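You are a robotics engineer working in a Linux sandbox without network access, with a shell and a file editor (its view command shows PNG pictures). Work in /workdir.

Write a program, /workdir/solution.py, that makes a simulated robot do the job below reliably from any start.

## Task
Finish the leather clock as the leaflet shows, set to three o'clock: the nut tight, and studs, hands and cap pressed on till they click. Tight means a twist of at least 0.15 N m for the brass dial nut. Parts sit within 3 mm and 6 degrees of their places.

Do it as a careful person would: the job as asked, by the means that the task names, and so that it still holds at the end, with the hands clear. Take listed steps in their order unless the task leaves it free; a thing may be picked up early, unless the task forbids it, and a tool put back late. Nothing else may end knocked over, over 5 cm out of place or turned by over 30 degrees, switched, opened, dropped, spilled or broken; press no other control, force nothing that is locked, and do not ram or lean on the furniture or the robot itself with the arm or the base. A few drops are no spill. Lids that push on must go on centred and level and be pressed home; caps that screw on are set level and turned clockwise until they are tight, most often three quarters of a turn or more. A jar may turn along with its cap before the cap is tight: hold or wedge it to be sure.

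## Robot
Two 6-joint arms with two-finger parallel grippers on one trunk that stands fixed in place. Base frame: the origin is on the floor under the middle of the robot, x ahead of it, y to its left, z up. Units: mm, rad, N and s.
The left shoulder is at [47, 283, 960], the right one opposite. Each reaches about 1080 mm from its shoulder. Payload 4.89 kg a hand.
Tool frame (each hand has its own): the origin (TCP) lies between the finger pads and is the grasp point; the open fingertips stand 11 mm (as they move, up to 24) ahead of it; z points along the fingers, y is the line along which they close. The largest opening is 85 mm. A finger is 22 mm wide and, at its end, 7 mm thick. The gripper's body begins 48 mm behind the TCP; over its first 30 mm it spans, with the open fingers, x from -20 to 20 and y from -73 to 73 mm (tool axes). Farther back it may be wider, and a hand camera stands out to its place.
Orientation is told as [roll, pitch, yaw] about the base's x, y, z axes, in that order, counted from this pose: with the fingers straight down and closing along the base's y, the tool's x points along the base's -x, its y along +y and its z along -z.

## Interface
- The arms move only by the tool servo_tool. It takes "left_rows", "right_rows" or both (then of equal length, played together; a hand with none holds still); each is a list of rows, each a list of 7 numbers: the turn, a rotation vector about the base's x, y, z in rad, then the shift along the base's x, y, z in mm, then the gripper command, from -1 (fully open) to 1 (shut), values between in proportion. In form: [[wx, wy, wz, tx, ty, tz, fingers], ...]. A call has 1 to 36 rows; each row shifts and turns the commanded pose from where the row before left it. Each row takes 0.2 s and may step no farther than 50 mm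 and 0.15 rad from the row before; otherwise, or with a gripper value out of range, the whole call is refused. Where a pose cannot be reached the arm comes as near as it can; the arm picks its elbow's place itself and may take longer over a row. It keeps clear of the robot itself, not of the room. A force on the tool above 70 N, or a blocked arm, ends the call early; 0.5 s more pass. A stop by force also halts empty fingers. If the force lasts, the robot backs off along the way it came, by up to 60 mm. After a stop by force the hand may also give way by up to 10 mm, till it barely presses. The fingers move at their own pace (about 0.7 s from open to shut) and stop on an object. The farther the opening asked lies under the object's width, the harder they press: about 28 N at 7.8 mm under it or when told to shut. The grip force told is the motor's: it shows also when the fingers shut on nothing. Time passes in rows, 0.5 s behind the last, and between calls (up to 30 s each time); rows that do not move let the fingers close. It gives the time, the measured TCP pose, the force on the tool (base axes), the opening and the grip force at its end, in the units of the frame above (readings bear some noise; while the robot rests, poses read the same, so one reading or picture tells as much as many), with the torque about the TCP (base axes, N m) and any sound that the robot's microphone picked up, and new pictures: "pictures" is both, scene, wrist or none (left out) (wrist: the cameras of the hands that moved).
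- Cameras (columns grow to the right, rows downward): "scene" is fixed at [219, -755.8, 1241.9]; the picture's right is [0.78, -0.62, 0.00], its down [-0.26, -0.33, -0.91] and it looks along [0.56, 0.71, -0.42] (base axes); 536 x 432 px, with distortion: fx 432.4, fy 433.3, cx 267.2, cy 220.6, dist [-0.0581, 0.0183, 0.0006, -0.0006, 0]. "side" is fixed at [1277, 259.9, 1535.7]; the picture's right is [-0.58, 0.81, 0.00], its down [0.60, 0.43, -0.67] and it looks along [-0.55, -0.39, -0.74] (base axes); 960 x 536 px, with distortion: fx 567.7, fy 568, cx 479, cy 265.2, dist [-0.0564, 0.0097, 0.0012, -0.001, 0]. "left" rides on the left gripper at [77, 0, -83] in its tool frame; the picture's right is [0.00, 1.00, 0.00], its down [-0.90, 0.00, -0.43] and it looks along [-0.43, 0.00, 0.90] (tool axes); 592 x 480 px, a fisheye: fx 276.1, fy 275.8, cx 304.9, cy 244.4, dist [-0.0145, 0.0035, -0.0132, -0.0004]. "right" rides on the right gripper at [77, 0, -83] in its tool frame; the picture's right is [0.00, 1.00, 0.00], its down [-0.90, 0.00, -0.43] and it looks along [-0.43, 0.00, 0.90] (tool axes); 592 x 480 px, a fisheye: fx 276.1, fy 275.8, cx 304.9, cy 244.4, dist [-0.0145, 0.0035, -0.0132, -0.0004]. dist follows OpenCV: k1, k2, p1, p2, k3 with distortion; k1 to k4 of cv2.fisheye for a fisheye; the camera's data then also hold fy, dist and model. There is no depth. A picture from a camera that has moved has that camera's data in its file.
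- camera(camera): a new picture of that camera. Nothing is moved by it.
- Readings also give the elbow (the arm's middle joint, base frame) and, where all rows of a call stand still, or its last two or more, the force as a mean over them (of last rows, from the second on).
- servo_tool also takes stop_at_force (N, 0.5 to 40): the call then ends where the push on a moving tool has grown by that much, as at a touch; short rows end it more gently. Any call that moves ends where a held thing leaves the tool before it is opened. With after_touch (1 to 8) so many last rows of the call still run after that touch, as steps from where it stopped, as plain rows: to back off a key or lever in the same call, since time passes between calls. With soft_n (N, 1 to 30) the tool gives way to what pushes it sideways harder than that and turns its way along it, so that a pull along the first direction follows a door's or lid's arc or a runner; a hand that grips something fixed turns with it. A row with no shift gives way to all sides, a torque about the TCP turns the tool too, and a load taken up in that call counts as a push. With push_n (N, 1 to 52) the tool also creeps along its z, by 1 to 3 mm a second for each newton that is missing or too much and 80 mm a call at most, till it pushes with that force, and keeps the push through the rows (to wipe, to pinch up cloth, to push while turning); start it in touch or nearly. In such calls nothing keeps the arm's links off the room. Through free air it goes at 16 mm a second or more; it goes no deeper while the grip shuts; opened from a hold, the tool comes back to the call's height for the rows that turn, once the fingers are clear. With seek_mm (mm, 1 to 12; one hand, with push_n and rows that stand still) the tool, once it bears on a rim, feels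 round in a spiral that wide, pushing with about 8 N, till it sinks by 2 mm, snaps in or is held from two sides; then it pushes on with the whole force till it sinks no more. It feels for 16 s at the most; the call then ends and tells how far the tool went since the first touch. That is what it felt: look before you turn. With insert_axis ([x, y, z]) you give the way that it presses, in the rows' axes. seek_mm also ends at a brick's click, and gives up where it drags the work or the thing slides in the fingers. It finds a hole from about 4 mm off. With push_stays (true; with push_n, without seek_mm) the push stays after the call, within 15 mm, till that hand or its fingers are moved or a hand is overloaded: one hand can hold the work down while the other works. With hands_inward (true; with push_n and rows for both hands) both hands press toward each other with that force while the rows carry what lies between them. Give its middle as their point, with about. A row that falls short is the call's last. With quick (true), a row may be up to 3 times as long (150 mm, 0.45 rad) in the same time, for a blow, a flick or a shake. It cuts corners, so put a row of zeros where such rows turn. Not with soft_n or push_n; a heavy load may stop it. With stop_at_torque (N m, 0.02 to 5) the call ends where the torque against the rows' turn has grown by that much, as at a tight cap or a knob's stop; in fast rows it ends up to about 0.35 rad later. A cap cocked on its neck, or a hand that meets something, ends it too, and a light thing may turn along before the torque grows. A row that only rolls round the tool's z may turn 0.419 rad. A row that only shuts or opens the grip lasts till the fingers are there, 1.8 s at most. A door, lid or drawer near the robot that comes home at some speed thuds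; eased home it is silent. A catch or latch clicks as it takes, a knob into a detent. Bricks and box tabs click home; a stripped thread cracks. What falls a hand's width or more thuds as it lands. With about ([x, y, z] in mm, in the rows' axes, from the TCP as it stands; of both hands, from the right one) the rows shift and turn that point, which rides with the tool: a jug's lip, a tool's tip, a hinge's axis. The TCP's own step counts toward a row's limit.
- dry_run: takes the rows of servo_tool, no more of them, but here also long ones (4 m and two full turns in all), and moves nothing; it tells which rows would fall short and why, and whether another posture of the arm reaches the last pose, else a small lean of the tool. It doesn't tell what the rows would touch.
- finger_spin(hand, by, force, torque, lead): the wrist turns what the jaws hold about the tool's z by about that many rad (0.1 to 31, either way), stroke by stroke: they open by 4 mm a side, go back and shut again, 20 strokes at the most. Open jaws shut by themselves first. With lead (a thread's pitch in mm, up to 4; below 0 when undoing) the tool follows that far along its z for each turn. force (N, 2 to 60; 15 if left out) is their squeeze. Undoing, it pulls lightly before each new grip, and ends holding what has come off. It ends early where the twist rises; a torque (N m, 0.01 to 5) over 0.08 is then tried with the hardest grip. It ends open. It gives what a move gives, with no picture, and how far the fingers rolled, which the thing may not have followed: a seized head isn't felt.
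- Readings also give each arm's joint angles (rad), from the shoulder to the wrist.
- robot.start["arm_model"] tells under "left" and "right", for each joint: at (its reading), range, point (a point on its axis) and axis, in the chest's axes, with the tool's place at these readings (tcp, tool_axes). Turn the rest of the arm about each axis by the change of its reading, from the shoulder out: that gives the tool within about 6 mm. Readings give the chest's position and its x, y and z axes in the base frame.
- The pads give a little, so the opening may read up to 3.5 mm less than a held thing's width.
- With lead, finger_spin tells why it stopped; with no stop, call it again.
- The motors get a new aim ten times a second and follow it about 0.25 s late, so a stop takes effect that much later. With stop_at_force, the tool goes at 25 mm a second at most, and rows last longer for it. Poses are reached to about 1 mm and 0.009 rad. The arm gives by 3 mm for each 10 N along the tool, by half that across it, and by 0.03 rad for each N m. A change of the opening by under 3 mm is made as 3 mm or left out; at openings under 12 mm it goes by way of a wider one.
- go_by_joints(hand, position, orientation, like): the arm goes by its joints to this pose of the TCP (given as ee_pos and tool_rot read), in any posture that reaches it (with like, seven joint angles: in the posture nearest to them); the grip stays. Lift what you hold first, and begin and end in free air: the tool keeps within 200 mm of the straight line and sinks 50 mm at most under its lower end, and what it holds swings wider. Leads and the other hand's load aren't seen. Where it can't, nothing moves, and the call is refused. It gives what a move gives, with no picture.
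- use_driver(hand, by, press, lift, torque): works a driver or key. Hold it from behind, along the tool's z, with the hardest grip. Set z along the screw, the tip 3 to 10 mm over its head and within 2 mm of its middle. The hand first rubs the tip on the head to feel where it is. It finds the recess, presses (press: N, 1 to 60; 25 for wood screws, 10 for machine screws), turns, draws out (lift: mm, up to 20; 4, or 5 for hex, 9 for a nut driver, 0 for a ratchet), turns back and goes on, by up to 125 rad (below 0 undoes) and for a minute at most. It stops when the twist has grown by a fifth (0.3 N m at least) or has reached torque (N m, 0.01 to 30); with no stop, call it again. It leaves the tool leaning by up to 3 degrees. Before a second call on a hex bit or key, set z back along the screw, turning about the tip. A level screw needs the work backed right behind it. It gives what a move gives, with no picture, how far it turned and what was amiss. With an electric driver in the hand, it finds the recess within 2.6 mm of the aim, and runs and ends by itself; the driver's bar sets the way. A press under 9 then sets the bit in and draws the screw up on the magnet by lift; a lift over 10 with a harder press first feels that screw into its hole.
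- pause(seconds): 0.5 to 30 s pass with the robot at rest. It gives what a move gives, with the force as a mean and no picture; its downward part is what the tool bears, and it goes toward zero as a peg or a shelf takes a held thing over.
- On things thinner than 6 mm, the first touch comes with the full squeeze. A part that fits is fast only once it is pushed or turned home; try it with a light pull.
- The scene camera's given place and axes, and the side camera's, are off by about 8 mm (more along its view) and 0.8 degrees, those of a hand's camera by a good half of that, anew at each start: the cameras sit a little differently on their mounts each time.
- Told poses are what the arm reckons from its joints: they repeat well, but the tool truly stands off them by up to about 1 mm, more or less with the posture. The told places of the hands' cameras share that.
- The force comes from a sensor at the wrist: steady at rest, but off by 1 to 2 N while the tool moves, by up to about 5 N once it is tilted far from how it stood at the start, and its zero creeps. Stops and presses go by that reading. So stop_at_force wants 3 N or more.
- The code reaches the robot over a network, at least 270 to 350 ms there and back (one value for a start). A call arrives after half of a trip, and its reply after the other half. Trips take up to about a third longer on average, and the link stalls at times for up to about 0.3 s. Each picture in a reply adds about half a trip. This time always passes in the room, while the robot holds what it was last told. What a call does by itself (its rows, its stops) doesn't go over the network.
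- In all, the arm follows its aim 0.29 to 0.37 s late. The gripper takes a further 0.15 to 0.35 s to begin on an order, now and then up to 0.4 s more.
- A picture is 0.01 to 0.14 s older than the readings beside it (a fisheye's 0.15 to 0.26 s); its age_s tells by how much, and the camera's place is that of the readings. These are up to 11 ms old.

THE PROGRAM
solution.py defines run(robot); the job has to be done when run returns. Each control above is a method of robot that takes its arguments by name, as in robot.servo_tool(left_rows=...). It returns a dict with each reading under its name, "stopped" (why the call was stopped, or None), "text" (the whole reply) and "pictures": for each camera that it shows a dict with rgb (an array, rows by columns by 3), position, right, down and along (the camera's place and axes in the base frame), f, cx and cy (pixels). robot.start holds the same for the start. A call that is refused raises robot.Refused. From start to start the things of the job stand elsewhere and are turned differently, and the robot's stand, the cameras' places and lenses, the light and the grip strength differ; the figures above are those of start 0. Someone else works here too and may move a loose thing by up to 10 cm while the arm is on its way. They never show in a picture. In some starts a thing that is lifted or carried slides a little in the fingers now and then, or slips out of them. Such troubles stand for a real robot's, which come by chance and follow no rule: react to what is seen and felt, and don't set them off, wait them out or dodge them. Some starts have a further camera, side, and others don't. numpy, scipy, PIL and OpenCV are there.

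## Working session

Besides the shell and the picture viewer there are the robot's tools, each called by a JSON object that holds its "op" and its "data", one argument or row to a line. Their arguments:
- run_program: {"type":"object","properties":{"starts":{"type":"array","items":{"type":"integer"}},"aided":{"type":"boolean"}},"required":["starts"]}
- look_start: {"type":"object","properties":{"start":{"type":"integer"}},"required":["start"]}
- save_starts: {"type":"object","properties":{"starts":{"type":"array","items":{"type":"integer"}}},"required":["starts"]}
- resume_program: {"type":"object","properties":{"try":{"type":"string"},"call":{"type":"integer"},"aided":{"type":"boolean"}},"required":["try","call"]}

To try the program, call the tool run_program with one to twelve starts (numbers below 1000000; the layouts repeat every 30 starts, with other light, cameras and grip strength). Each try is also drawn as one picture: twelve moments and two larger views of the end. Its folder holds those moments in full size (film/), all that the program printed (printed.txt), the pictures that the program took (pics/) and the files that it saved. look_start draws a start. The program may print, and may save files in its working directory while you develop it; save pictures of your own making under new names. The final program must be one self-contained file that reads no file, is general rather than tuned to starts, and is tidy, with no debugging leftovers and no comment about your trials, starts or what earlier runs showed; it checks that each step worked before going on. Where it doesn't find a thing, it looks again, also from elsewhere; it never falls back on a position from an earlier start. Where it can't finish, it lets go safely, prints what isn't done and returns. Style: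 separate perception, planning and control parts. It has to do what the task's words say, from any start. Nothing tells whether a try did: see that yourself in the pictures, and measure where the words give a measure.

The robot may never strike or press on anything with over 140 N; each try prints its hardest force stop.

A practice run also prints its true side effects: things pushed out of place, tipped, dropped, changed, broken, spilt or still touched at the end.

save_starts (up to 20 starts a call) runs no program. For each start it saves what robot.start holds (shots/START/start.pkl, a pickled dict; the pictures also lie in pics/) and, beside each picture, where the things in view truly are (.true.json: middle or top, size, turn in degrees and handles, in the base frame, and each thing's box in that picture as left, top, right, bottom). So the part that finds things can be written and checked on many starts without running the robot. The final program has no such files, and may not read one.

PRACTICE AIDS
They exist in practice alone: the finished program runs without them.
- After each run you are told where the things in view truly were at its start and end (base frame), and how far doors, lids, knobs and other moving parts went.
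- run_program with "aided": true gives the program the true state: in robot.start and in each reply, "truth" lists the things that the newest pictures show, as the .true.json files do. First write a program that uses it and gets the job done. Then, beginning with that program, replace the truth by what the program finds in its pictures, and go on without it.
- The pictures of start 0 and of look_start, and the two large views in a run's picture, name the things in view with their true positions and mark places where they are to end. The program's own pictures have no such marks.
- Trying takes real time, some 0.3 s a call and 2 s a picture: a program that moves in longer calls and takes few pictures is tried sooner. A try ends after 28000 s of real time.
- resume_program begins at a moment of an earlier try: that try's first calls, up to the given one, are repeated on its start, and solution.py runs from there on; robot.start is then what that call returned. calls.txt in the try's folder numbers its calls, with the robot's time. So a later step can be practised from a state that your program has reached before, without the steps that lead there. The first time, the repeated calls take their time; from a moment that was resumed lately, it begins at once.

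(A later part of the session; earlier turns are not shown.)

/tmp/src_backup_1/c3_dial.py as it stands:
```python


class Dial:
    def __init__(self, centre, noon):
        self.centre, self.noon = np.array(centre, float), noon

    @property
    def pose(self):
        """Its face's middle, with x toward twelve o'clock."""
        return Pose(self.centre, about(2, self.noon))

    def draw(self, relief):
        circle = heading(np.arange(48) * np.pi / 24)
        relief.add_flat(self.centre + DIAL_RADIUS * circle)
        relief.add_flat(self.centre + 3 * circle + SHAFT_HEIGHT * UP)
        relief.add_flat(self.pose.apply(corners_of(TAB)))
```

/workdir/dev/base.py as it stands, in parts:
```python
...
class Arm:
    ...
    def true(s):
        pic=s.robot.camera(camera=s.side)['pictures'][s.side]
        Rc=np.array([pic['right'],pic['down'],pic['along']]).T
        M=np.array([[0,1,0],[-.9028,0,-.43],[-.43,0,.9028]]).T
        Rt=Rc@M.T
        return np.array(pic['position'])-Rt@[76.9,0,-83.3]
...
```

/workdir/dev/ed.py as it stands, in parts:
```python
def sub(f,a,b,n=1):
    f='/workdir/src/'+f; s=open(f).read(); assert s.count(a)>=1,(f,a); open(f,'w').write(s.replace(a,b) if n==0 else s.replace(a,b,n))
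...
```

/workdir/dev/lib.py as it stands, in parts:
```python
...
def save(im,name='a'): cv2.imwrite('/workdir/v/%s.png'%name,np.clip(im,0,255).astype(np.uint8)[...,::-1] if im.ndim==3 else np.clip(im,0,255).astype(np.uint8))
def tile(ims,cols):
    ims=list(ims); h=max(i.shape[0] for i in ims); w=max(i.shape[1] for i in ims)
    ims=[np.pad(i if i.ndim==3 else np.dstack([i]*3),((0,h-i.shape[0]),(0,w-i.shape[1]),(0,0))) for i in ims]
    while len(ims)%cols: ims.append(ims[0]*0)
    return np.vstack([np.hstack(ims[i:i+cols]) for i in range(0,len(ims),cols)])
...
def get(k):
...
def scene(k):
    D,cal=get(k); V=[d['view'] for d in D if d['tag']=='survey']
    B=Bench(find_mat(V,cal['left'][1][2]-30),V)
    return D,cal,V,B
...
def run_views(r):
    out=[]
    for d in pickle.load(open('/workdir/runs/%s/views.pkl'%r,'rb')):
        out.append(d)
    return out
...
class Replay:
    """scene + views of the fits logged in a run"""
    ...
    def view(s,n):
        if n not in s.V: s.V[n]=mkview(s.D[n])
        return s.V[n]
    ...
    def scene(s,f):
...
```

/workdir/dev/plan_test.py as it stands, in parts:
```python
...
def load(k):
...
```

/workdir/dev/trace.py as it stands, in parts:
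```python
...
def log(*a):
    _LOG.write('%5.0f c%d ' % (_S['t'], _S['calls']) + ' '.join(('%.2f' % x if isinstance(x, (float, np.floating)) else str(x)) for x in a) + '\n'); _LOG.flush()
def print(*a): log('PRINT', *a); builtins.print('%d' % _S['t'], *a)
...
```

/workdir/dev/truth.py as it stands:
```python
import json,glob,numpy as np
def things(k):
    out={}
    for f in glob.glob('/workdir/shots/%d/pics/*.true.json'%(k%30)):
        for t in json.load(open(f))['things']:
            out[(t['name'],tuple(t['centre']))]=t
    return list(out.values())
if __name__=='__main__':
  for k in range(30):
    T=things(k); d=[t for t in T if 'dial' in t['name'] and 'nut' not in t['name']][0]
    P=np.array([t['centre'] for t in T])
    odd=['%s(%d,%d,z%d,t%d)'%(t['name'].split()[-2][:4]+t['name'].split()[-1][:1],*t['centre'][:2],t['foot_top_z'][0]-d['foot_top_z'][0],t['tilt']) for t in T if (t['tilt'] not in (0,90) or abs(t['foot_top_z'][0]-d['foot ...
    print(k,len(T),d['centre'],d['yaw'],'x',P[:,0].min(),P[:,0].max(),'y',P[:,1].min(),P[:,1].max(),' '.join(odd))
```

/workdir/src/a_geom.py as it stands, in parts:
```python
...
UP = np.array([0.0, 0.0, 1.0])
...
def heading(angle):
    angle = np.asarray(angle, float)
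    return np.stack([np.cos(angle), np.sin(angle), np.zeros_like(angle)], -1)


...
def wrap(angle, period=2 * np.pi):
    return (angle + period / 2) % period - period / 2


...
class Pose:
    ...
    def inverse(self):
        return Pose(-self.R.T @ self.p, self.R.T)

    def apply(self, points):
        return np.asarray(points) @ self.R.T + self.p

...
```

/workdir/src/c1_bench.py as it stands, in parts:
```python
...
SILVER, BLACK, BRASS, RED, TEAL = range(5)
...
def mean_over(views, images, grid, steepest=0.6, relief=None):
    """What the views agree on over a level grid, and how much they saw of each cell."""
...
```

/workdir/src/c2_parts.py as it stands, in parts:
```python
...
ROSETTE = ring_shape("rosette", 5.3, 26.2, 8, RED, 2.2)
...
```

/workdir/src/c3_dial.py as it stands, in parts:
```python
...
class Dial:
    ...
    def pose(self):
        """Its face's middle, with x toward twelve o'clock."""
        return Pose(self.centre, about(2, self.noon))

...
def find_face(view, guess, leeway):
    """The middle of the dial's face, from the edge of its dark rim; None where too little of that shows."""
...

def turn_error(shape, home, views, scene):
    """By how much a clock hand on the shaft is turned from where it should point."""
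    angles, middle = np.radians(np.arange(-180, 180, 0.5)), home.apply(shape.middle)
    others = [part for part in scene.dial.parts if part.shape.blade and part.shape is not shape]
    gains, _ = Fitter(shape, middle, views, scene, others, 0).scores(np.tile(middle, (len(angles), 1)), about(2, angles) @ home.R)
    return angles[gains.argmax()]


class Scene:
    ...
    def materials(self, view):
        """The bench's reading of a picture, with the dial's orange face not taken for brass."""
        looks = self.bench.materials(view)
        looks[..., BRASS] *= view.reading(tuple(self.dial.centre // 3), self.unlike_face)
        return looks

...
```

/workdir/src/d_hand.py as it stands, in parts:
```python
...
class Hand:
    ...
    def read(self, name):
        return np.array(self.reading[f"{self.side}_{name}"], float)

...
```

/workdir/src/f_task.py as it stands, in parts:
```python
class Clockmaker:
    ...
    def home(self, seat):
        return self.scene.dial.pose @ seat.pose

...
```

```bash
cd /workdir && cat src/d_hand.py src/e_look.py
```

```text
class Mishap(Exception):
    """Something went otherwise than planned; the work can go on after a fresh look."""


class Stuck(Exception):
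    """The job can't be finished."""


class Hand:
    """One arm with its gripper and camera."""

    def __init__(self, robot, side):
        self.robot, self.side = robot, side
        self.reading = robot.start
        self.aim = self.told
        self.opening, self.load = 85.0, None
        self.offset = np.zeros(3)
        self.mount, self.tint = Pose(np.zeros(3), np.eye(3)), (0, 0)
        self.clicks, self.stopped = 0, None

    def read(self, name):
        return np.array(self.reading[f"{self.side}_{name}"], float)

    @property
    def told(self):
        return Pose(self.read("ee_pos"), Rotation.from_euler("xyz", self.read("tool_rot")).as_matrix() @ DOWNWARD)

    @property
    def pose(self):
        """The tool's pose, in keeping with where its camera was last told to be."""
        return self.told.shifted(self.offset)

    @property
    def width(self):
        return float(self.read("width"))

    @property
    def force(self):
        return self.read("mean force" if f"{self.side}_mean force" in self.reading else "force")

    @property
    def points(self):
        """Points on the gripper and on what it holds, in tool axes."""
        return np.vstack([*gripper_points(round(max(self.width, self.opening)))] + ([self.load.points] if self.load else []))[::2]

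    def note(self, reply):
        self.reading, self.stopped = reply, reply["stopped"]
        self.clicks += any(word in str(reply.get("heard")) for word in ("snap", "click"))

    def play(self, steps, **options):
        """Sends steps (turn and shift) in as few calls as can be."""
        fingers = float(np.clip(1 - 2 * self.opening / 85, -1, 1))
        rows = [[float(v) for v in step] + [fingers] for step in steps]
        for first in range(0, len(rows), 36):
            self.note(self.robot.servo_tool(**{f"{self.side}_rows": rows[first:first + 36]}, **options))
            if self.stopped:
                self.aim = self.told
                break
        if self.load and self.opening == 0 and self.width < 4:
            raise Mishap(f"the {self.load.shape.name} has slipped out")

    def follow(self, poses, step=45.0, rest=0, **options):
        """Moves through poses; says whether it got to the end without a stop."""
        steps, before = [], self.force
        for pose in poses:
            pose = pose.shifted(-self.offset)
            move = np.r_[turn_between(self.aim.R, pose.R), pose.p - self.aim.p]
            count = int(max(1, np.ceil(np.linalg.norm(move[:3]) / 0.145), np.ceil(np.linalg.norm(move[3:]) / step)))
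            steps += [move / count] * count
            self.aim = pose
        self.play(steps + [np.zeros(6)] * rest, **options)
        told = self.told
        if np.linalg.norm(told.p - self.aim.p) < 1.5:
            self.aim = Pose(self.aim.p + 0.4 * (told.p - self.aim.p), turn(0.3 * turn_between(self.aim.R, told.R)) @ self.aim.R)
        elif not options or np.linalg.norm(self.force - before) < 2:
            self.aim = told
        return not self.stopped

    def settle(self, pose, tolerance=0.4, tries=2):
        """Works off what the arm falls short of a pose."""
        for _ in range(tries):
            error = pose.p - self.pose.p
            if np.linalg.norm(error) < tolerance:
                break
            self.follow([Pose(self.aim.p + self.offset + error, pose.R)], rest=1)

    def rise(self, height, step=45.0):
        self.follow([self.pose.shifted(height * UP)], step)

    def grip(self, opening):
        self.opening = opening
        self.play([np.zeros(6)])

    def let_go(self, play=4.0):
        self.load = None
        self.grip(min(self.width + 2 * play + 1, 85))

    def spin(self, **options):
        self.load = None
        self.note(self.robot.finger_spin(hand=self.side, **options))
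        self.aim, self.opening = self.told, self.width

    def look(self):
        view = View(self.robot.camera(camera=self.side)["pictures"][self.side], self.width, self.mount, self.tint)
        self.offset = view.tool.p - self.told.p
        return view


class Arms:
    """Moves the two hands through free air, one at a time."""
    PARK = {"right": Pose([430, -520, 1010], DOWNWARD), "left": Pose([430, 520, 1010], DOWNWARD)}

    def __init__(self, robot):
        self.hands = {side: Hand(robot, side) for side in SIDES}
        self.parked, self.active, self.scene = set(), "right", None
        self.start_level = min(hand.pose.p[2] for hand in self.hands.values())
        self.keep_above(self.start_level - 90, 1100)

    @property
    def clicks(self):
        return sum(hand.clicks for hand in self.hands.values())

    def keep_above(self, level, wall):
        """Until the bench is known: a level ceiling, and a slope that begins at some distance."""
        heights = level + np.clip(1.75 * (Relief.XS - wall), 0, 170)
        self.transit = self.viewing = Space(Relief(np.repeat(heights[:, None], len(Relief.YS), 1)))

    def keep_off(self, scene):
        """Ways and viewpoints stay high enough to clear the dial even where it has been moved unseen."""
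        self.scene, bench = scene, scene.bench
        things = np.maximum(scene.obstacles().grown(8).heights + 10, (bench.ground.heights > 0) * (bench.level + 46))
        self.transit = Space(Relief(np.maximum(things, (bench.ground.heights > 0) * (bench.level + CEILING))))
        halo = Relief(things)
        halo.add_flat(scene.dial.centre + 105 * CIRCLE + (SHAFT_HEIGHT + 6) * UP)
        self.viewing = Space(halo)

    def park(self, side):
        if side not in self.parked:
            self.cross(self.hands[side], self.PARK[side], False)
            self.parked.add(side)

    def cross(self, hand, goal, guarded):
        if guarded and hand.load:
            self.carry(hand, goal)
        elif not hand.follow(route(hand.side, hand.pose, goal, self.transit, hand.points) + [goal] * (not guarded)):
            raise Mishap(f"the {hand.side} arm was stopped on its way")
        elif guarded and not hand.follow([goal], 5, 1, stop_at_force=10):
            raise Mishap(f"the {hand.side} hand met something")

    def carry(self, hand, goal):
        """Carries a part slowly and just above things, so that it would not fall far."""
        space = Space(Relief(np.maximum(self.scene.obstacles().grown(3).heights, self.scene.bench.level + 2) + 8))
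        if not hand.follow(route(hand.side, hand.pose, goal, space, hand.points, True) + [goal], 12, 1, stop_at_force=12):
            raise Mishap(f"the {hand.side} hand was stopped as it carried it")

    def travel(self, side, goal, guarded=True):
        for other in set(SIDES) - {side}:
            self.park(other)
        self.parked.discard(side)
        self.active = side
        self.cross(self.hands[side], goal, guarded)

    def view(self, side, eyes, target, eye_costs=0.0, spin=None):
        """A picture of the target from the best of the eyes, or None if the hand can get to none."""
        hand = self.hands[side]
        pose = viewpoint(side, hand.pose, np.reshape(eyes, (-1, 3)), eye_costs, np.array(target), self.viewing, spin)
        if pose is None:
            return None
        hand.opening = hand.opening if hand.load else 85.0
        self.travel(side, pose, False)
        return hand.look()


CLEAR_MERIT = {TURQUOISE: 100, PYRAMID: 140, ROUND: 44, ROSETTE: 700, NUT: 250, HOUR_HAND: 180, MINUTE_HAND: 200, CAP: 70}


def outward(side):
    return 1 if side == "left" else -1


class Lookout:
    """Takes the pictures that keep the scene up to date."""
    CALIBRATION = ((-130, 0, 0), (-40, 110, 0.3), (-60, -90, -1.3), (-60, 60, 1.3), (-20, -20, 2.6), (-100, 70, -2.4), (-90, -50, 0.6))

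    def __init__(self, arms):
        self.arms, self.scene, self.rng = arms, None, np.random.default_rng()
        self.mistakes = []

    def first_sight(self, side):
        for x, y in ((720, 60), (720, -80), (780, 200), (640, 30), (800, 0), (680, 300)):
            eyes = np.array([x, outward(side) * y, self.arms.start_level]) + np.array([[40], [70], [100], [140]]) * UP
            view = self.arms.view(side, eyes, eyes[0] + [40, 0, -300], np.arange(4), 0)
            ring = view and (find_hole_ring(view) or find_hole_ring(view, 0.3) or find_hole_ring(view, 0.18))
            if ring:
                return ring[0], [view]
        raise Stuck("the dial is nowhere to be seen")

    def calibrate(self, side):
        """Looks at the dial's holes from all round till they tell how the hand's camera sits."""
        for _ in range(3):
            centre, views = self.first_sight(side)
            self.arms.keep_above(centre[2] + SHAFT_HEIGHT + 15, centre[0] + 170)
            for count, (ahead, aside, spin) in enumerate(self.CALIBRATION, 1):
                away = unit((centre - BASE * [1, -outward(side), 1]) * [1, 1, 0])
                view = self.arms.view(side, centre + ahead * away - aside * outward(side) * np.cross(UP, away) + 185 * UP, centre, spin=spin)
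                ring = view and find_hole_ring(view)
                if ring:
                    centre = np.r_[ring[0][:2], centre[2]]
                    views.append(view)
                found = calibrate(views) if count > 4 and len(views) > 5 else None
                if found:
                    return views, found[1]
        raise Stuck("the dial's holes can't be made out")

    def sweep(self, side, mat, rows, scatter=0.0):
        views = []
        for count, u in enumerate(rows):
            for v in np.array([25, 160, 295, 430])[::-1 if count % 2 else 1] * outward(side):
                spot = mat.apply([u, v, 0]) + scatter * self.rng.normal(size=3) * [1, 1, 0]
                eyes = spot + np.array([(0, 0, 230), (-25, 0, 230), (-50, 0, 230), (-50, 0, 270), (-90, 0, 270)])
                views.append(self.arms.view(side, eyes, spot, np.arange(5), 2.6))
        return [view for view in views if view]

    def get_to_know(self):
        """Calibrates both cameras, then finds the mat, the dial and the parts."""
        seen = {side: self.calibrate(side) for side in SIDES}
        level = np.mean([centre[2] for _, centre in seen.values()])
        for side, (views, centre) in seen.items():
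            hand = self.arms.hands[side]
            hand.mount, centre = calibrate(views, level) or calibrate(views)
            for view in views:
                view.set_mount(hand.mount)
            hand.tint = mat_tint(views[-2:], centre)
            for view in views:
                view.tint = hand.tint
        first = [view for views, _ in seen.values() for view in views]
        mat = find_mat(first, level - DIAL_HEIGHT) or Pose(centre - [175, 0, DIAL_HEIGHT], np.eye(3))
        self.arms.keep_above(level + SHAFT_HEIGHT + 15, mat.p[0] + MAT_DEPTH + 40)
        for scatter in (0, 20, 30):
            views = [view for side in SIDES[::-1] for view in self.sweep(side, mat, (70, 210, 345), scatter)]
            found = find_mat(views + first, mat.p[2])
            if found:
                break
        else:
            raise Stuck("the mat can't be made out")
        bench = Bench(found, views)
        bench.clutter, bench.sheets = map_clutter(views, bench, [], 90)
        self.scene = Scene(bench, Dial(np.r_[centre[:2], level], 0))
        self.arms.keep_off(self.scene)
        self.find_dial()
        self.scene.loose = find_parts({shape: shape.count for shape in SHAPES}, views, self.scene)
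        bench.clutter, bench.sheets = map_clutter(views, bench, self.scene.loose, 24)
        self.redraw()

    def redraw(self):
        self.scene.redraw()
        self.arms.keep_off(self.scene)

    def around(self, side, place, count, height=150.0, radius=70.0, earlier=()):
        """Pictures of a place from sides that differ from each other and from those of earlier ones."""
        patch, views = place + level_grid((-9, 0, 9), (-9, 0, 9), 0), []
        eyes = (place + radius * CIRCLE[::4, None] + (height + np.array([0, 25, 55]))[:, None] * UP).reshape(-1, 3)
        costs = np.array([6 * self.scene.screen.hides(patch, eye).mean() for eye in eyes]) + (eyes[:, 2] - place[2] - height) / 30
        for _ in range(count):
            stale = sum(5 * ramp(np.linalg.norm((eyes - view.pose.p)[:, :2], axis=1), 1.7 * radius, 0.3 * radius) for view in [*earlier, *views])
            views += filter(None, [self.arms.view(side, eyes, place, costs + stale)])
        return views

    def find_dial(self):
        """Finds the dial anew, wherever it has got to and however it is turned."""
        dial, side, views = self.scene.dial, self.arms.active, []
        for count in range(12):
            new = self.around(side, dial.centre, 1, 215 + 70 * (count % 4 == 3), 70, views)
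            centre = find_face(new[0], dial.centre, 150) if new else None
            if centre is None:
                continue
            views = views + new if np.linalg.norm(centre - dial.centre) < 5 else []
            dial.centre = centre
            noon = find_noon(views, dial, self.scene.bench) if views else None
            if noon is not None:
                dial.noon = noon
                dial.noon = true_noon(views, dial)
                return self.redraw()
        raise Stuck("the dial is nowhere to be seen")

    def check_dial(self, hand):
        """The hand's picture if it shows the dial about where it was; otherwise the dial is looked for, and None."""
        dial, view = self.scene.dial, hand.look()
        centre = find_face(view, dial.centre, 12)
        if centre is None or np.linalg.norm(centre - dial.centre) > 3.5:
            self.find_dial()
            return None
        dial.centre = centre
        dial.noon = true_noon([view], dial)
        self.scene.redraw()
        return view

    @property
    def known(self):
        return self.scene.loose + self.scene.dial.parts + self.mistakes

    def disbelieve(self, part):
        self.scene.loose.remove(part)
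        self.mistakes.append(part)

    def search_near(self, shape, place):
        views = self.around(self.arms.active, np.r_[place[:2], self.scene.bench.level], 4, 210, 90)
        for part in find_parts({shape: 1}, views, self.scene, self.known, 200, place):
            if part.merit > CLEAR_MERIT[shape] / 2:
                part.sure = False
                self.scene.loose.append(part)

    def search(self, shape, thoroughness):
        """Looks over the whole bench for the parts that are missing."""
        scene = self.scene
        self.mistakes = self.mistakes if thoroughness % 3 < 2 else []
        self.find_dial()
        views = [view for side in SIDES for view in self.sweep(side, scene.bench.pose, (30, 190, 345), 20)]
        present = [part.shape for part in scene.loose + scene.dial.parts]
        wanted = {kind: max(kind.count - present.count(kind), kind is shape) for kind in SHAPES}
        scene.loose += find_parts(wanted, views, scene, self.known, 100 + 50 * thoroughness)

    def refit(self, part, views, leeway=9.0):
        """A new fit near a part's old place; a clock hand is also tried end for end."""
        shape, scene = part.shape, self.scene
        place = np.r_[part.middle[:2], max(part.points[:, 2].min(), scene.bench.table) + 8]
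        fits = [Fitter(shape, place, views, scene, scene.others(part), leeway).fit(expected=part)]
        if shape.blade:
            fits.append(Fitter(shape, other_end(part, scene), views, scene, scene.others(part), leeway).fit())
        return max(fits, key=lambda fit: fit.score)

    def inspect(self, side, part):
        """Measures a part's pose, and its neighbours', from close by; None if it isn't there."""
        views = self.around(side, part.middle, 3)
        fit = self.refit(part, views) if views else None
        on_mat = fit and self.scene.bench.beyond_mat(fit.middle) < 8 and not self.scene.dial.carries(fit)
        if fit is None or fit.fill < 0.2 or fit.merit < CLEAR_MERIT[part.shape] * (0.15 if on_mat else 1):
            return None
        part.pose, part.fill, part.sure = fit.pose, fit.fill, True
        for other in self.scene.loose:
            if other is not part and np.linalg.norm(other.points - part.middle, axis=1).min() < 40:
                fit = self.refit(other, views, 4.0)
                if fit.fill > 0.5 and not overlap(fit, part):
                    other.pose = fit.pose
        return views

    def shows_in(self, seat):
        home = self.scene.dial.pose @ seat.pose
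        part = Part(seat.shape, home)
        return bool(self.inspect(self.arms.active, part)) and stands_at(part, home)

    def pointing(self, seat):
        """By how much the clock hand on a seat is turned from where it should point."""
        dial = self.scene.dial
        for _ in range(4):
            views = self.around(self.arms.active, dial.centre, 2, 185, 50)
            centres = [find_face(view, dial.centre, 12) for view in views]
            if views and all(centre is not None and np.linalg.norm(centre - dial.centre) < 3 for centre in centres):
                dial.noon = true_noon(views, dial)
                return turn_error(seat.shape, dial.pose @ seat.pose, views, self.scene)
            self.find_dial()
        raise Mishap("the dial can't be made out")

    def last_look(self, hand, part, views):
        """How far from its reckoned place a part shows to a hand that is about to take it."""
        view, others, middle = hand.look(), self.scene.others(part), part.middle
        fitters = [Fitter(part.shape, middle, some, self.scene, others, 3.0) for some in ([view], views + [view])]
        alone, jointly = (fitter.refine(middle, part.pose.R, (0.9, 0.9, 0, 0, 0, 0), 7) for fitter in fitters)
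        unmoved = fitters[0].scores(middle[None], part.pose.R[None])[0][0]
        shift, plain = np.linalg.norm(alone.middle - middle), ramp(alone.fill / part.fill, 0.3, 0.5)
        if not plain and looks_bare(view, part) or alone.fill > 0.8 * part.fill and shift > 2.5 and unmoved < 0.6 * alone.score:
            raise Mishap(f"the {part.shape.name} is no longer where it was")
        return jointly.middle + 0.6 * plain * ramp(shift, 2.4, 1.2) * (alone.middle - jointly.middle) - middle
```

```bash
cd /workdir && ls; ls shots | head -3; python - <<'EOF'
import json,glob
f=glob.glob('/workdir/shots/0/pics/*side*.true.json') or glob.glob('/workdir/shots/0/pics/*.true.json')
d=json.load(open(f[0]))
for t in (d if isinstance(d,list) else d.get('things',d)):
    if any(k in str(t) for k in ('rosette','pyramid','nut','dial','hour')): print(t)
EOF
grep -h -i "spin\|crack" runs/027_start93/log.txt | cut -c1-300; cat dev/lib.py | head -80
```

```text
__pycache__
dev
pics
runs
shots
solution.py
src
src_bak_023
start0
v
0
1
10
{'name': 'leather clock dial', 'centre': [801.0, -98.0, 778.0], 'size': [230.0, 252.0, 69.0], 'yaw': -90.0, 'tilt': 0, 'foot_top_z': [744.0, 813.0], 'box': [410, 258, 544, 374]}
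{'name': 'leather rosette', 'centre': [692.0, 244.0, 748.0], 'size': [54.0, 54.0, 8.0], 'yaw': 179.0, 'tilt': 0, 'foot_top_z': [744.0, 752.0], 'box': [666, 360, 702, 392]}
{'name': 'black pyramid stud', 'centre': [828.0, -242.0, 753.0], 'size': [18.0, 18.0, 21.0], 'yaw': -85.0, 'tilt': 90, 'foot_top_z': [744.0, 762.0], 'box': [395, 284, 406, 298]}
{'name': 'black pyramid stud', 'centre': [653.0, 97.0, 754.0], 'size': [18.0, 18.0, 21.0], 'yaw': -60.0, 'tilt': 0, 'foot_top_z': [744.0, 765.0], 'box': [609, 308, 620, 320]}
{'name': 'black pyramid stud', 'centre': [750.0, -459.0, 754.0], 'size': [18.0, 18.0, 21.0], 'yaw': 17.0, 'tilt': 0, 'foot_top_z': [744.0, 765.0], 'box': [338, 213, 351, 223]}
{'name': 'brass dial nut', 'centre': [781.0, 261.0, 748.0], 'size': [27.0, 27.0, 9.0], 'yaw': 125.0, 'tilt': 0, 'foot_top_z': [744.0, 753.0], 'box': [662, 413, 682, 432]}
{'name': 'short hour hand', 'centre': [937.0, -258.0, 748.0], 'size': [63.0, 17.0, 8.0], 'yaw': -70.0, 'tilt': 0, 'foot_top_z': [744.0, 752.0], 'box': [335, 324, 369, 337]}
 1824 c650   spin [792.8 -56.2 809. ] None ['fingers rolled: 12.008']
 1868 c651   spin [792.6 -56.4 807.6] None ['fingers rolled: 12.008']
 1922 c652   spin [792.7 -56.3 805.7] None ['fingers rolled: 12.008']
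 1947 c653    stopped finger_spin the twist at the wrist rose to the torque asked for
 1947 c653   spin [792.3 -56.  805.7] the twist at the wrist rose to the torque asked for ['fingers rolled: 1.728', 'stopped: the twist at the wrist rose to the torque asked for']
import pickle,glob,os,time,sys
for _f in sorted(glob.glob('/workdir/src/[abc]*_*.py')): exec(compile(open(_f).read(),_f,'exec'))
sys.path.insert(0,'/workdir/dev')
from truth import things
np.set_printoptions(precision=2,suppress=True,linewidth=170)
IDENT=Pose(np.zeros(3),np.eye(3))
def save(im,name='a'): cv2.imwrite('/workdir/v/%s.png'%name,np.clip(im,0,255).astype(np.uint8)[...,::-1] if im.ndim==3 else np.clip(im,0,255).astype(np.uint8))
def tile(ims,cols):
    ims=list(ims); h=max(i.shape[0] for i in ims); w=max(i.shape[1] for i in ims)
    ims=[np.pad(i if i.ndim==3 else np.dstack([i]*3),((0,h-i.shape[0]),(0,w-i.shape[1]),(0,0))) for i in ims]
    while len(ims)%cols: ims.append(ims[0]*0)
    return np.vstack([np.hstack(ims[i:i+cols]) for i in range(0,len(ims),cols)])
def mosaic0(views,xs,ys,z,p=8):
    G=level_grid(xs,ys,z); num=0;den=1e-12
    for v in views:
        c,ok=v.sample(G); d=v.pose.p-G; w=ok*(d[...,2]/np.linalg.norm(d,axis=-1))**p/(d[...,2]/200)**4
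        num=num+c*w[...,None]; den=den+w
    return num/den[...,None]
KS=[1,2,3,5,7,9,11,13,14,15,17,22,26,27,28]
def closeups(D):
    out={}
    for d in D:
        if d['tag']=='close': out.setdefault(tuple(d['thing']['centre']),[]).append(d)
    res=[]
    for c,ds in out.items():
        t0=ds[0]['thing']; t=min([t for t in ds[1]['truth'] if t['name']==t0['name']] or [t0],key=lambda t:np.linalg.norm(np.array(t['centre'])-c))
        res.append((t,[d['view'] for d in ds]))
    return res
def crop(v,c,half=22,s=3):
    c=np.array(c,float); R=frame(c-v.pose.p,np.array([0,-1.,0])); a=np.arange(-half,half,1/s)
    return v.sample(c+a[None,:,None]*R[:,0]+a[:,None,None]*R[:,1])[0]
def get(k):
    D,cal=pickle.load(open('/workdir/dev/cache%d.pkl'%k,'rb'))
    cal={s:(Pose(*cal[s][:2]),cal[s][2]) for s in SIDES}
    for d in D: d['view']=View(d['pic'],d['width'],cal[d['side']][0])
    for s in SIDES:
        t=mat_tint([d['view'] for d in D if d['side']==s and d['tag']=='cal'],cal[s][1])
        for d in D:
            if d['side']==s: d['view'].tint=t
    return D,cal
NAMES={'round silver stud':ROUND,'black pyramid stud':PYRAMID,'short hour hand':HOUR_HAND,'leather rosette':ROSETTE,'brass dial nut':NUT,'turquoise stud':TURQUOISE}
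def scene(k):
    D,cal=get(k); V=[d['view'] for d in D if d['tag']=='survey']
    B=Bench(find_mat(V,cal['left'][1][2]-30),V)
    return D,cal,V,B
def true_dial(d):
    t=[t for t in d['truth'] if t['name']=='leather clock dial']
    if not t: return None
    a=np.radians(t[0]['yaw']+90); return Dial(np.r_[t[0]['centre'][:2],773.4]-11*heading(a),a)
def bbox_centre(p):
    s=p.shape; return p.pose.apply((s.points.min(0)+s.points.max(0))/2)
def overlay(v,part,c,half=22,s=3):
    c=np.array(c,float); R=frame(c-v.pose.p,np.array([0,-1.,0])); im=np.ascontiguousarray(crop(v,c,half,s))
    P=part.points; n=part.shape.normals@part.pose.R.T; ray=P-v.pose.p
    q=(v.pose.p+ray*(((c-v.pose.p)@R[:,2])/(ray@R[:,2]))[:,None]-c)@R[:,:2]; q=((q+half)*s).astype(np.float32)
    z=part.shape.points[:,2]; x=part.shape.points[:,0]
    for m,col in (((z>=0)&(x<=part.shape.radius+.1),(255,0,0)),(z<0,(0,0,255)),(x>part.shape.radius+.1,(0,0,255))):
        if m.any(): cv2.polylines(im,[np.round(cv2.convexHull(q[m])).astype(np.int32)],True,col,1)
    return im
def run_views(r):
    out=[]
    for d in pickle.load(open('/workdir/runs/%s/views.pkl'%r,'rb')):
        out.append(d)
    return out
def mkview(d):
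    p,R=d['told']; pic=dict(rgb=cv2.imdecode(d['jpg'],1),f=d['f'][0],fy=d['f'][1],cx=d['c'][0],cy=d['c'][1],dist=d['dist'],position=p,right=R[:,0],down=R[:,1],along=R[:,2])
    return View(pic,d['width'],Pose(*d['mount']),d['tint'])
class Replay:
    """scene + views of the fits logged in a run"""
    def __init__(s,run):
        s.D=run_views(run); s.F,s.maps=pickle.load(open('/workdir/runs/%s/fits.pkl'%run,'rb')); s.V={}
    def view(s,n):
        if n not in s.V: s.V[n]=mkview(s.D[n])
        return s.V[n]
    def part(s,t): return Part([x for x in SHAPES if x.name==t[0]][0],Pose(t[1],t[2]),fill=t[3],trust=t[4])
    def at(s,vlast):
        """the fit whose log line says v<vlast>"""
        return [f for f in s.F if f['views'] and f['views'][-1]==vlast-1 and f['leeway']>5][0]
    def scene(s,f):
        st=f['state']; B=Bench.__new__(Bench); B.pose=Pose(*st['mat']); B.level=B.pose.p[2]; B.table=B.level-MAT_THICKNESS; B.table_edge=st['edge']
```

```bash
cd /workdir && ls v | head -40; ls pics | head; ls runs | head -8; grep -n "leaflet" -il dev/*.py
```

```text
a.png
b.png
c.png
f1.png
f11.png
f13.png
f14.png
f15.png
f17.png
f2.png
f22.png
f26.png
f27.png
f28.png
f3.png
f5.png
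f7.png
f9.png
g0.png
g1.png
g2.png
g3.png
003_start0
004_start0
005_start0
006_start0
007_start0
008_start0
009_start0
010_start0
```

```bash
cd /workdir && cat > dev/leaf.py <<'EOF'
exec(open('/workdir/dev/lib.py').read())
R=Replay('027_start93')
f=R.F[0]; sc=R.scene(f)[0]; B=sc.bench
best=[]
for n,d in enumerate(R.D):
    p,Rm=d['told']; loc=B.pose.inverse().apply(p)
    best.append((Rm[0,2]*100-np.linalg.norm(loc-[300,0,200])*0.3,n))
best.sort(reverse=True)
save(tile([R.view(n).rgb for _,n in best[:6]],3))
print(best[:6])
EOF
python dev/leaf.py; ls runs/003_start0 runs/003_start0/pics | head -40
```

```text
[(np.float64(9.814076071450657), 64), (np.float64(8.203088342548732), 159), (np.float64(7.186372024747115), 42), (np.float64(2.021306168953025), 158), (np.float64(-0.18813671829315126), 8), (np.float64(-0.7801161289560312), 63)]
runs/003_start0:
calls.txt
dial_a.pkl
dial_a.png
dial_b.pkl
dial_b.png
film
film.png
hour.pkl
hour.png
leaf_a.pkl
leaf_a.png
leaf_b.pkl
leaf_b.png
leaf_c.pkl
leaf_c.png
minute.pkl
minute.png
nut.pkl
nut.png
pics
printed.txt
pyr0.pkl
pyr0.png
pyr90.pkl
pyr90.png
r1.pkl
r1.png
r2.pkl
r2.png
r3.pkl
r3.png
r4.pkl
r4.png
r5.pkl
r5.png
ros.pkl
ros.png
solution.py
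turq.pkl
```

View /workdir/v/a.png

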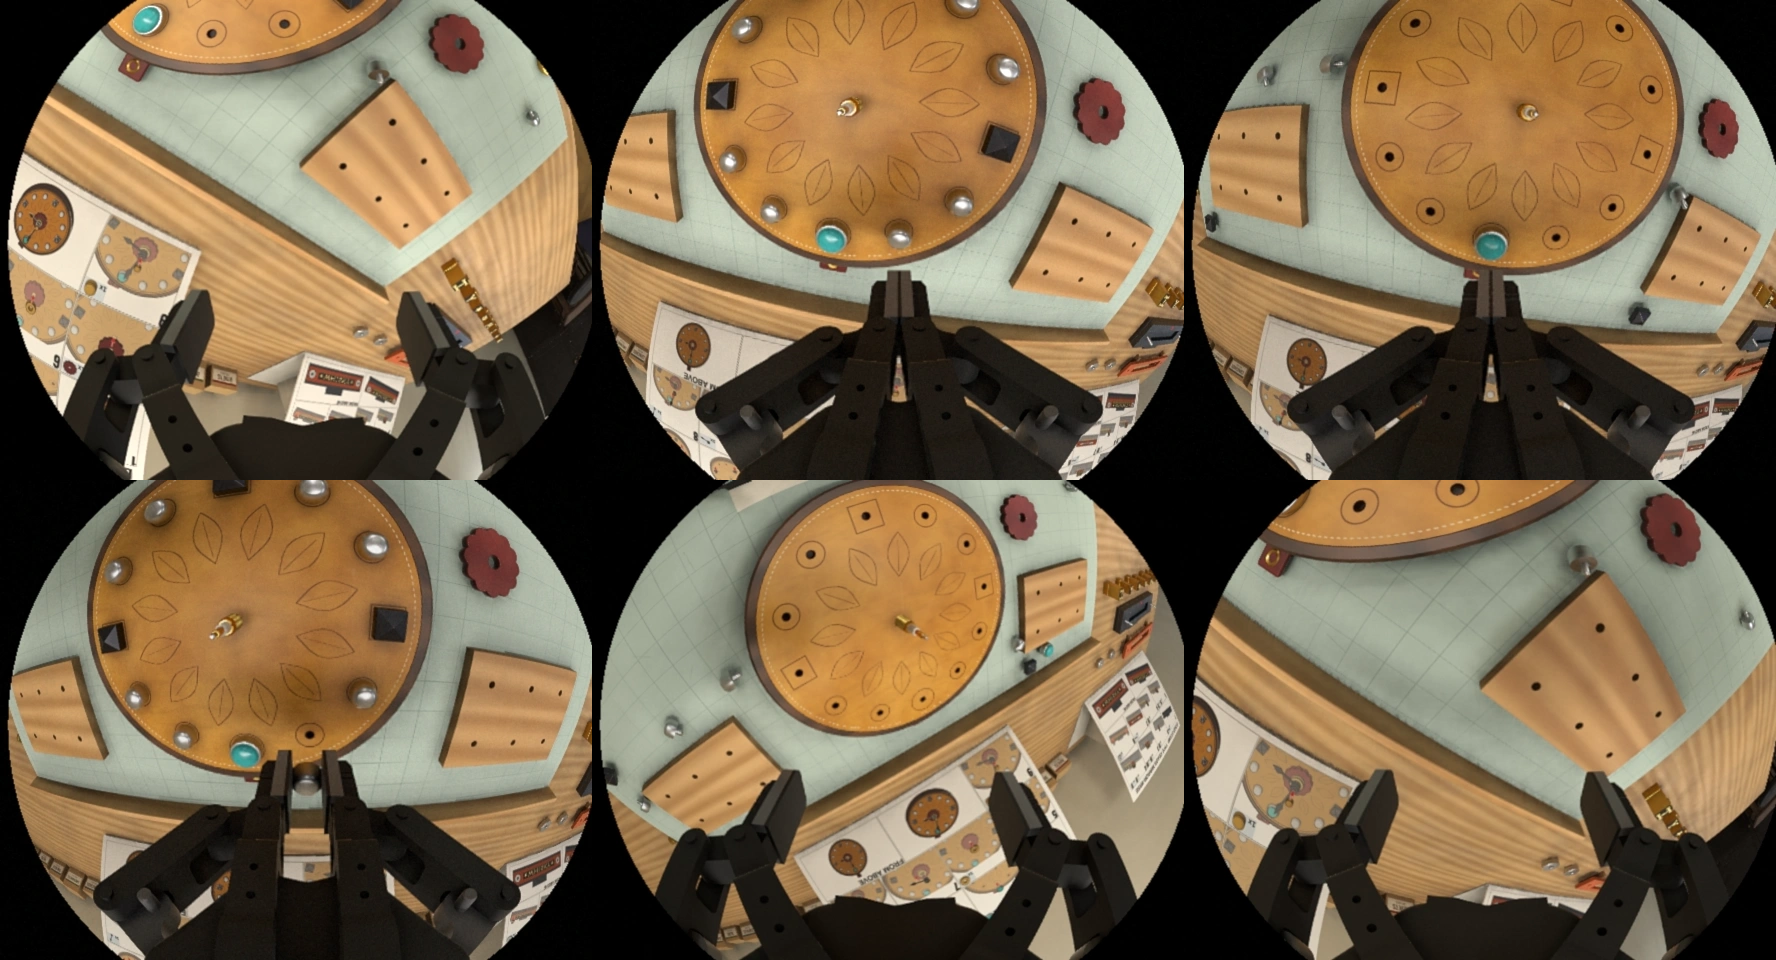

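```bash
cd /workdir && python - <<'EOF'
from PIL import Image
ims=[Image.open(f'runs/003_start0/leaf_{c}.png').convert('RGB') for c in 'abc']
print([i.size for i in ims])
W=sum(i.size[0] for i in ims)
o=Image.new('RGB',(W,ims[0].size[1]))
x=0
for i in ims: o.paste(i,(x,0)); x+=i.size[0]
o.save('v/a.png')
EOF
```

```text
[(592, 480), (592, 480), (592, 480)]
```

View /workdir/v/a.png

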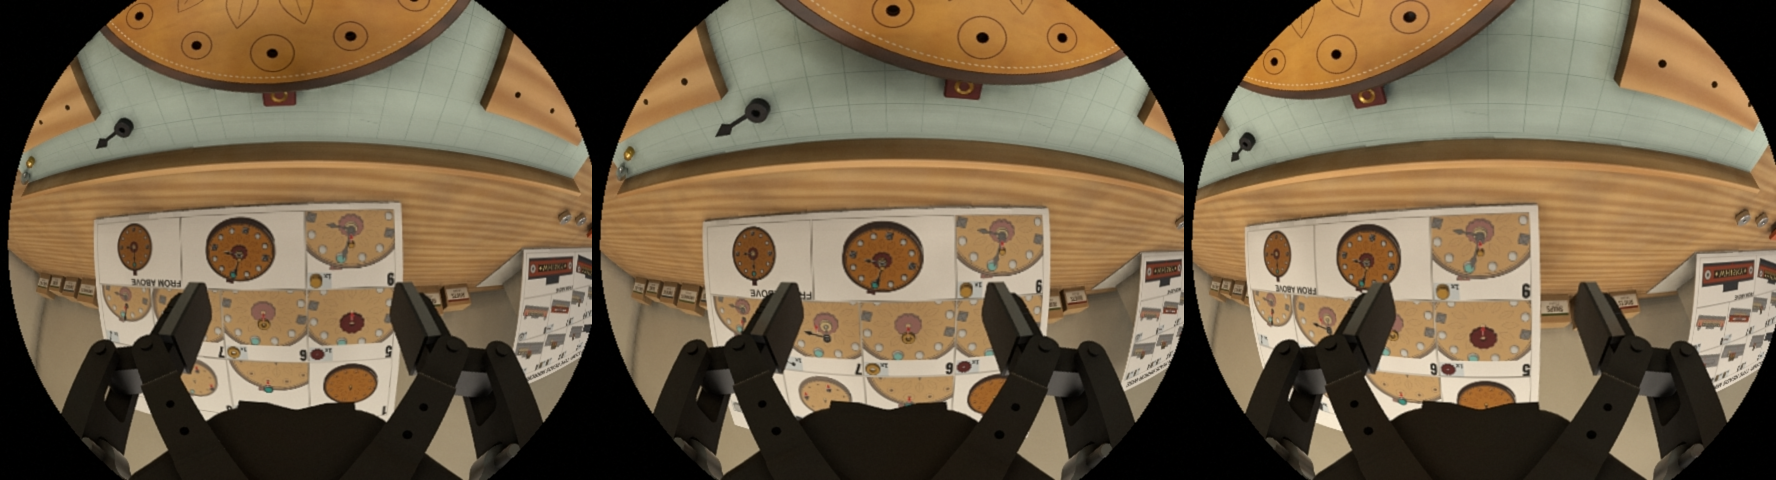

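```bash
cd /workdir && cat > dev/ros.py <<'EOF'
exec(open('/workdir/dev/lib.py').read())
for r in sorted(glob.glob('/workdir/runs/02[67]*')):
    D=run_views(r.split('/')[-1]); out=[]; last=None
    for n,d in enumerate(D):
        T=d.get('truth') or []
        ro=[t for t in T if 'rosette' in t['name']]; di=[t for t in T if 'clock dial' in t['name']]
        if ro:
            k=(round(ro[0]['centre'][2]),ro[0]['yaw'],di[0]['yaw'] if di else None)
            if last is None or k[:2]!=last[:2]: out.append((n,)+k)
            last=k
    print(r.split('/')[-1],out)
EOF
python dev/ros.py; grep -h "rosette" -A4 runs/027_start93/log.txt | cut -c1-200 | tail -22
```

```text
026_start63 [(0, 748, -116.0, -88.0), (153, 852, -122.0, -88.0), (154, 777, -121.0, -88.0)]
026_start66 [(0, 748, -178.0, -91.0), (157, 852, 132.0, -91.0), (158, 777, 132.0, -91.0), (164, 777, 130.0, -91.0)]
026_start69 [(0, 748, -63.0, -90.0), (106, 748, -62.0, -90.0), (216, 852, -31.0, -90.0), (217, 777, -31.0, -90.0)]
026_start70 [(0, 748, 79.0, -86.0), (157, 852, 35.0, -86.0), (158, 777, 35.0, -86.0)]
026_start73 [(0, 748, -113.0, -90.0), (160, 852, -95.0, -90.0), (161, 777, -93.0, -90.0), (167, 777, -94.0, -90.0)]
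026_start74 [(0, 746, 58.0, -93.0), (196, 748, -133.0, -93.0), (200, 852, -153.0, -93.0), (201, 777, -153.0, -93.0)]
026_start75 [(0, 748, -51.0, -91.0), (161, 852, -39.0, -91.0), (162, 777, -37.0, -91.0)]
026_start76 [(0, 748, -164.0, -88.0)]
027_start106 [(0, 748, -164.0, -88.0), (160, 852, 145.0, -89.0), (161, 777, 134.0, -89.0)]
027_start77 [(0, 748, -90.0, -176.0), (167, 852, -109.0, -176.0), (168, 777, -109.0, -176.0)]
027_start80 [(0, 748, -50.0, -90.0), (169, 852, -52.0, -90.0), (170, 777, -52.0, -90.0)]
027_start81 [(0, 748, 4.0, -92.0), (164, 852, 19.0, -92.0), (165, 777, 20.0, -92.0)]
027_start82 [(0, 747, 61.0, -89.0), (161, 748, -146.0, -89.0), (165, 852, -163.0, -89.0), (166, 777, -164.0, -89.0), (201, 811, -164.0, -89.0), (202, 777, -164.0, -89.0)]
027_start93 [(0, 748, -116.0, -88.0), (164, 852, -128.0, -88.0), (165, 777, -128.0, -88.0)]
027_start96 [(0, 748, -178.0, -91.0), (174, 852, 173.0, -91.0), (175, 777, 173.0, -91.0)]
027_start99 [(0, 748, -63.0, -90.0), (45, 748, -62.0, -90.0), (51, 748, -63.0, -90.0), (57, 748, -62.0, -90.0), (63, 748, -63.0, -90.0), (87, 748, -62.0, -90.0), (91, 748, -63.0, -90.0), (92, 748, -62.0, -90.0), (168, 748, -63.0, -90.0), (172, 852, -96.0, -90.0), (173, 777, -96.0, -90.0)]
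 1648 c604 SEAT rosette real 2257 MB 372 365
 1661 c610   fit rosette [733.1 114.2 747.3] tilt 0 b0 fill 0.88 merit 2052 moved 1.9 truth d[-1.1 -0.2  0.7] tilt 0 v163
 1661 c610   move right cost 0.86 risk 0.64 el 89 lean 0 w 52.40 60.40 seat 
 1671 c613   last look [0.6 0.1 0. ] offset [ 1.1  0.8 -0.2] v164
 1679 c616   held [ 0.3  0.  23.4] vs plan [0.3 0.  0.7] w 53.70
 1702 c622   in at [0.5 0.4 0.3] tool [-0.4  0.5  0. ] gap 0.00 pecks 0 w 53.70 v165
```

```bash
cd /workdir && cp -r src src_bak_027 && python - <<'EOF'
exec(open('/workdir/dev/ed.py').read())
sub('src/c3_dial.py','''def turn_error(shape, home, views, scene):
    """By how much a clock hand on the shaft is turned from where it should point."""
    angles, middle = np.radians(np.arange(-180, 180, 0.5)), home.apply(shape.middle)
''','''def turn_error(shape, home, views, scene):
    """By how much a clock hand on the shaft is turned from where it should point, or the rosette's scallops from the hours."""
    angles, middle = np.radians(np.arange(-180, 180, 0.5)), home.apply(shape.middle)
    if shape is ROSETTE:
        rim = home.apply((shape.radius + np.arange(-2.5, 1.6, 0.5))[:, None, None] * heading(angles) + shape.top * UP)
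        red, _ = mean_over(views, [scene.materials(view)[..., RED] for view in views], rim)
        return np.angle(red.mean((0, 2)) @ np.exp(12j * angles)) / 12
''')
EOF
cat dev/ed.py; cat > dev/ros.py <<'EOF'
exec(open('/workdir/dev/lib.py').read())
for r in sorted(glob.glob('/workdir/runs/02[67]*')):
    name=r.split('/')[-1]; R=Replay(name); out=[]
    lines=[l for l in open(r+'/log.txt') if 'turn error' in l]
    if not lines: continue
    sc=R.scene(R.F[-1])[0]
    for l in lines[:1]+lines[-1:]:
        n=int(l.split(' v')[-1]); views=[R.view(n-2),R.view(n-1)]
        T=R.D[n-1]['truth']; ro=[t for t in T if 'rosette' in t['name']][0]; di=[t for t in T if 'clock dial' in t['name']][0]
        c=find_face(views[0],np.r_[ro['centre'][:2],sc.dial.centre[2]],12); sc.dial.centre=c; sc.dial.noon=np.radians(di['yaw']+90)
        e=np.degrees(turn_error(ROSETTE,sc.dial.pose,views,sc))
        out.append((round(float(e),1),wrap(ro['yaw']-di['yaw'],30)))
    print(name,out)
EOF
python dev/ros.py
```

```text
def sub(f,a,b,n=1):
    f='/workdir/src/'+f; s=open(f).read(); assert s.count(a)>=1,(f,a); open(f,'w').write(s.replace(a,b) if n==0 else s.replace(a,b,n))
def between(f,a,b,new):
    f='/workdir/src/'+f; s=open(f).read(); i=s.index(a); j=s.index(b,i+1) if b else len(s); open(f,'w').write(s[:i]+new+s[j:])
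026_start63 [(103.0, -3.0), (-101.5, -3.0)]
026_start66 [(-137.5, 11.0), (-24.0, 11.0)]
026_start69 [(-14.5, -1.0), (-61.5, -1.0)]
026_start70 [(166.0, 1.0), (101.0, 1.0)]
026_start73 [(-11.0, -4.0), (-18.0, -4.0)]
026_start74 [(-138.5, 0.0), (11.5, 0.0)]
026_start75 [(-148.5, -6.0), (-18.5, -6.0)]
027_start106 [(-41.5, 13.0), (151.0, 13.0)]
027_start77 [(-8.0, 8.0), (-142.5, 8.0)]
027_start80 [(-9.0, 8.0), (-95.0, 8.0)]
027_start81 [(-60.0, -8.0), (-16.0, -8.0)]
027_start82 [(-110.5, -15.0), (-103.0, -15.0)]
027_start93 [(-42.5, -10.0), (-130.0, -10.0)]
027_start96 [(-104.0, -6.0), (-80.5, -6.0)]
027_start99 [(-171.5, -6.0), (-80.0, -6.0)]Traceback (most recent call last):
  File "<stdin>", line 2, in <module>
  File "<string>", line 2, in sub
FileNotFoundError: [Errno 2] No such file or directory: '/workdir/src/src/c3_dial.py'
```

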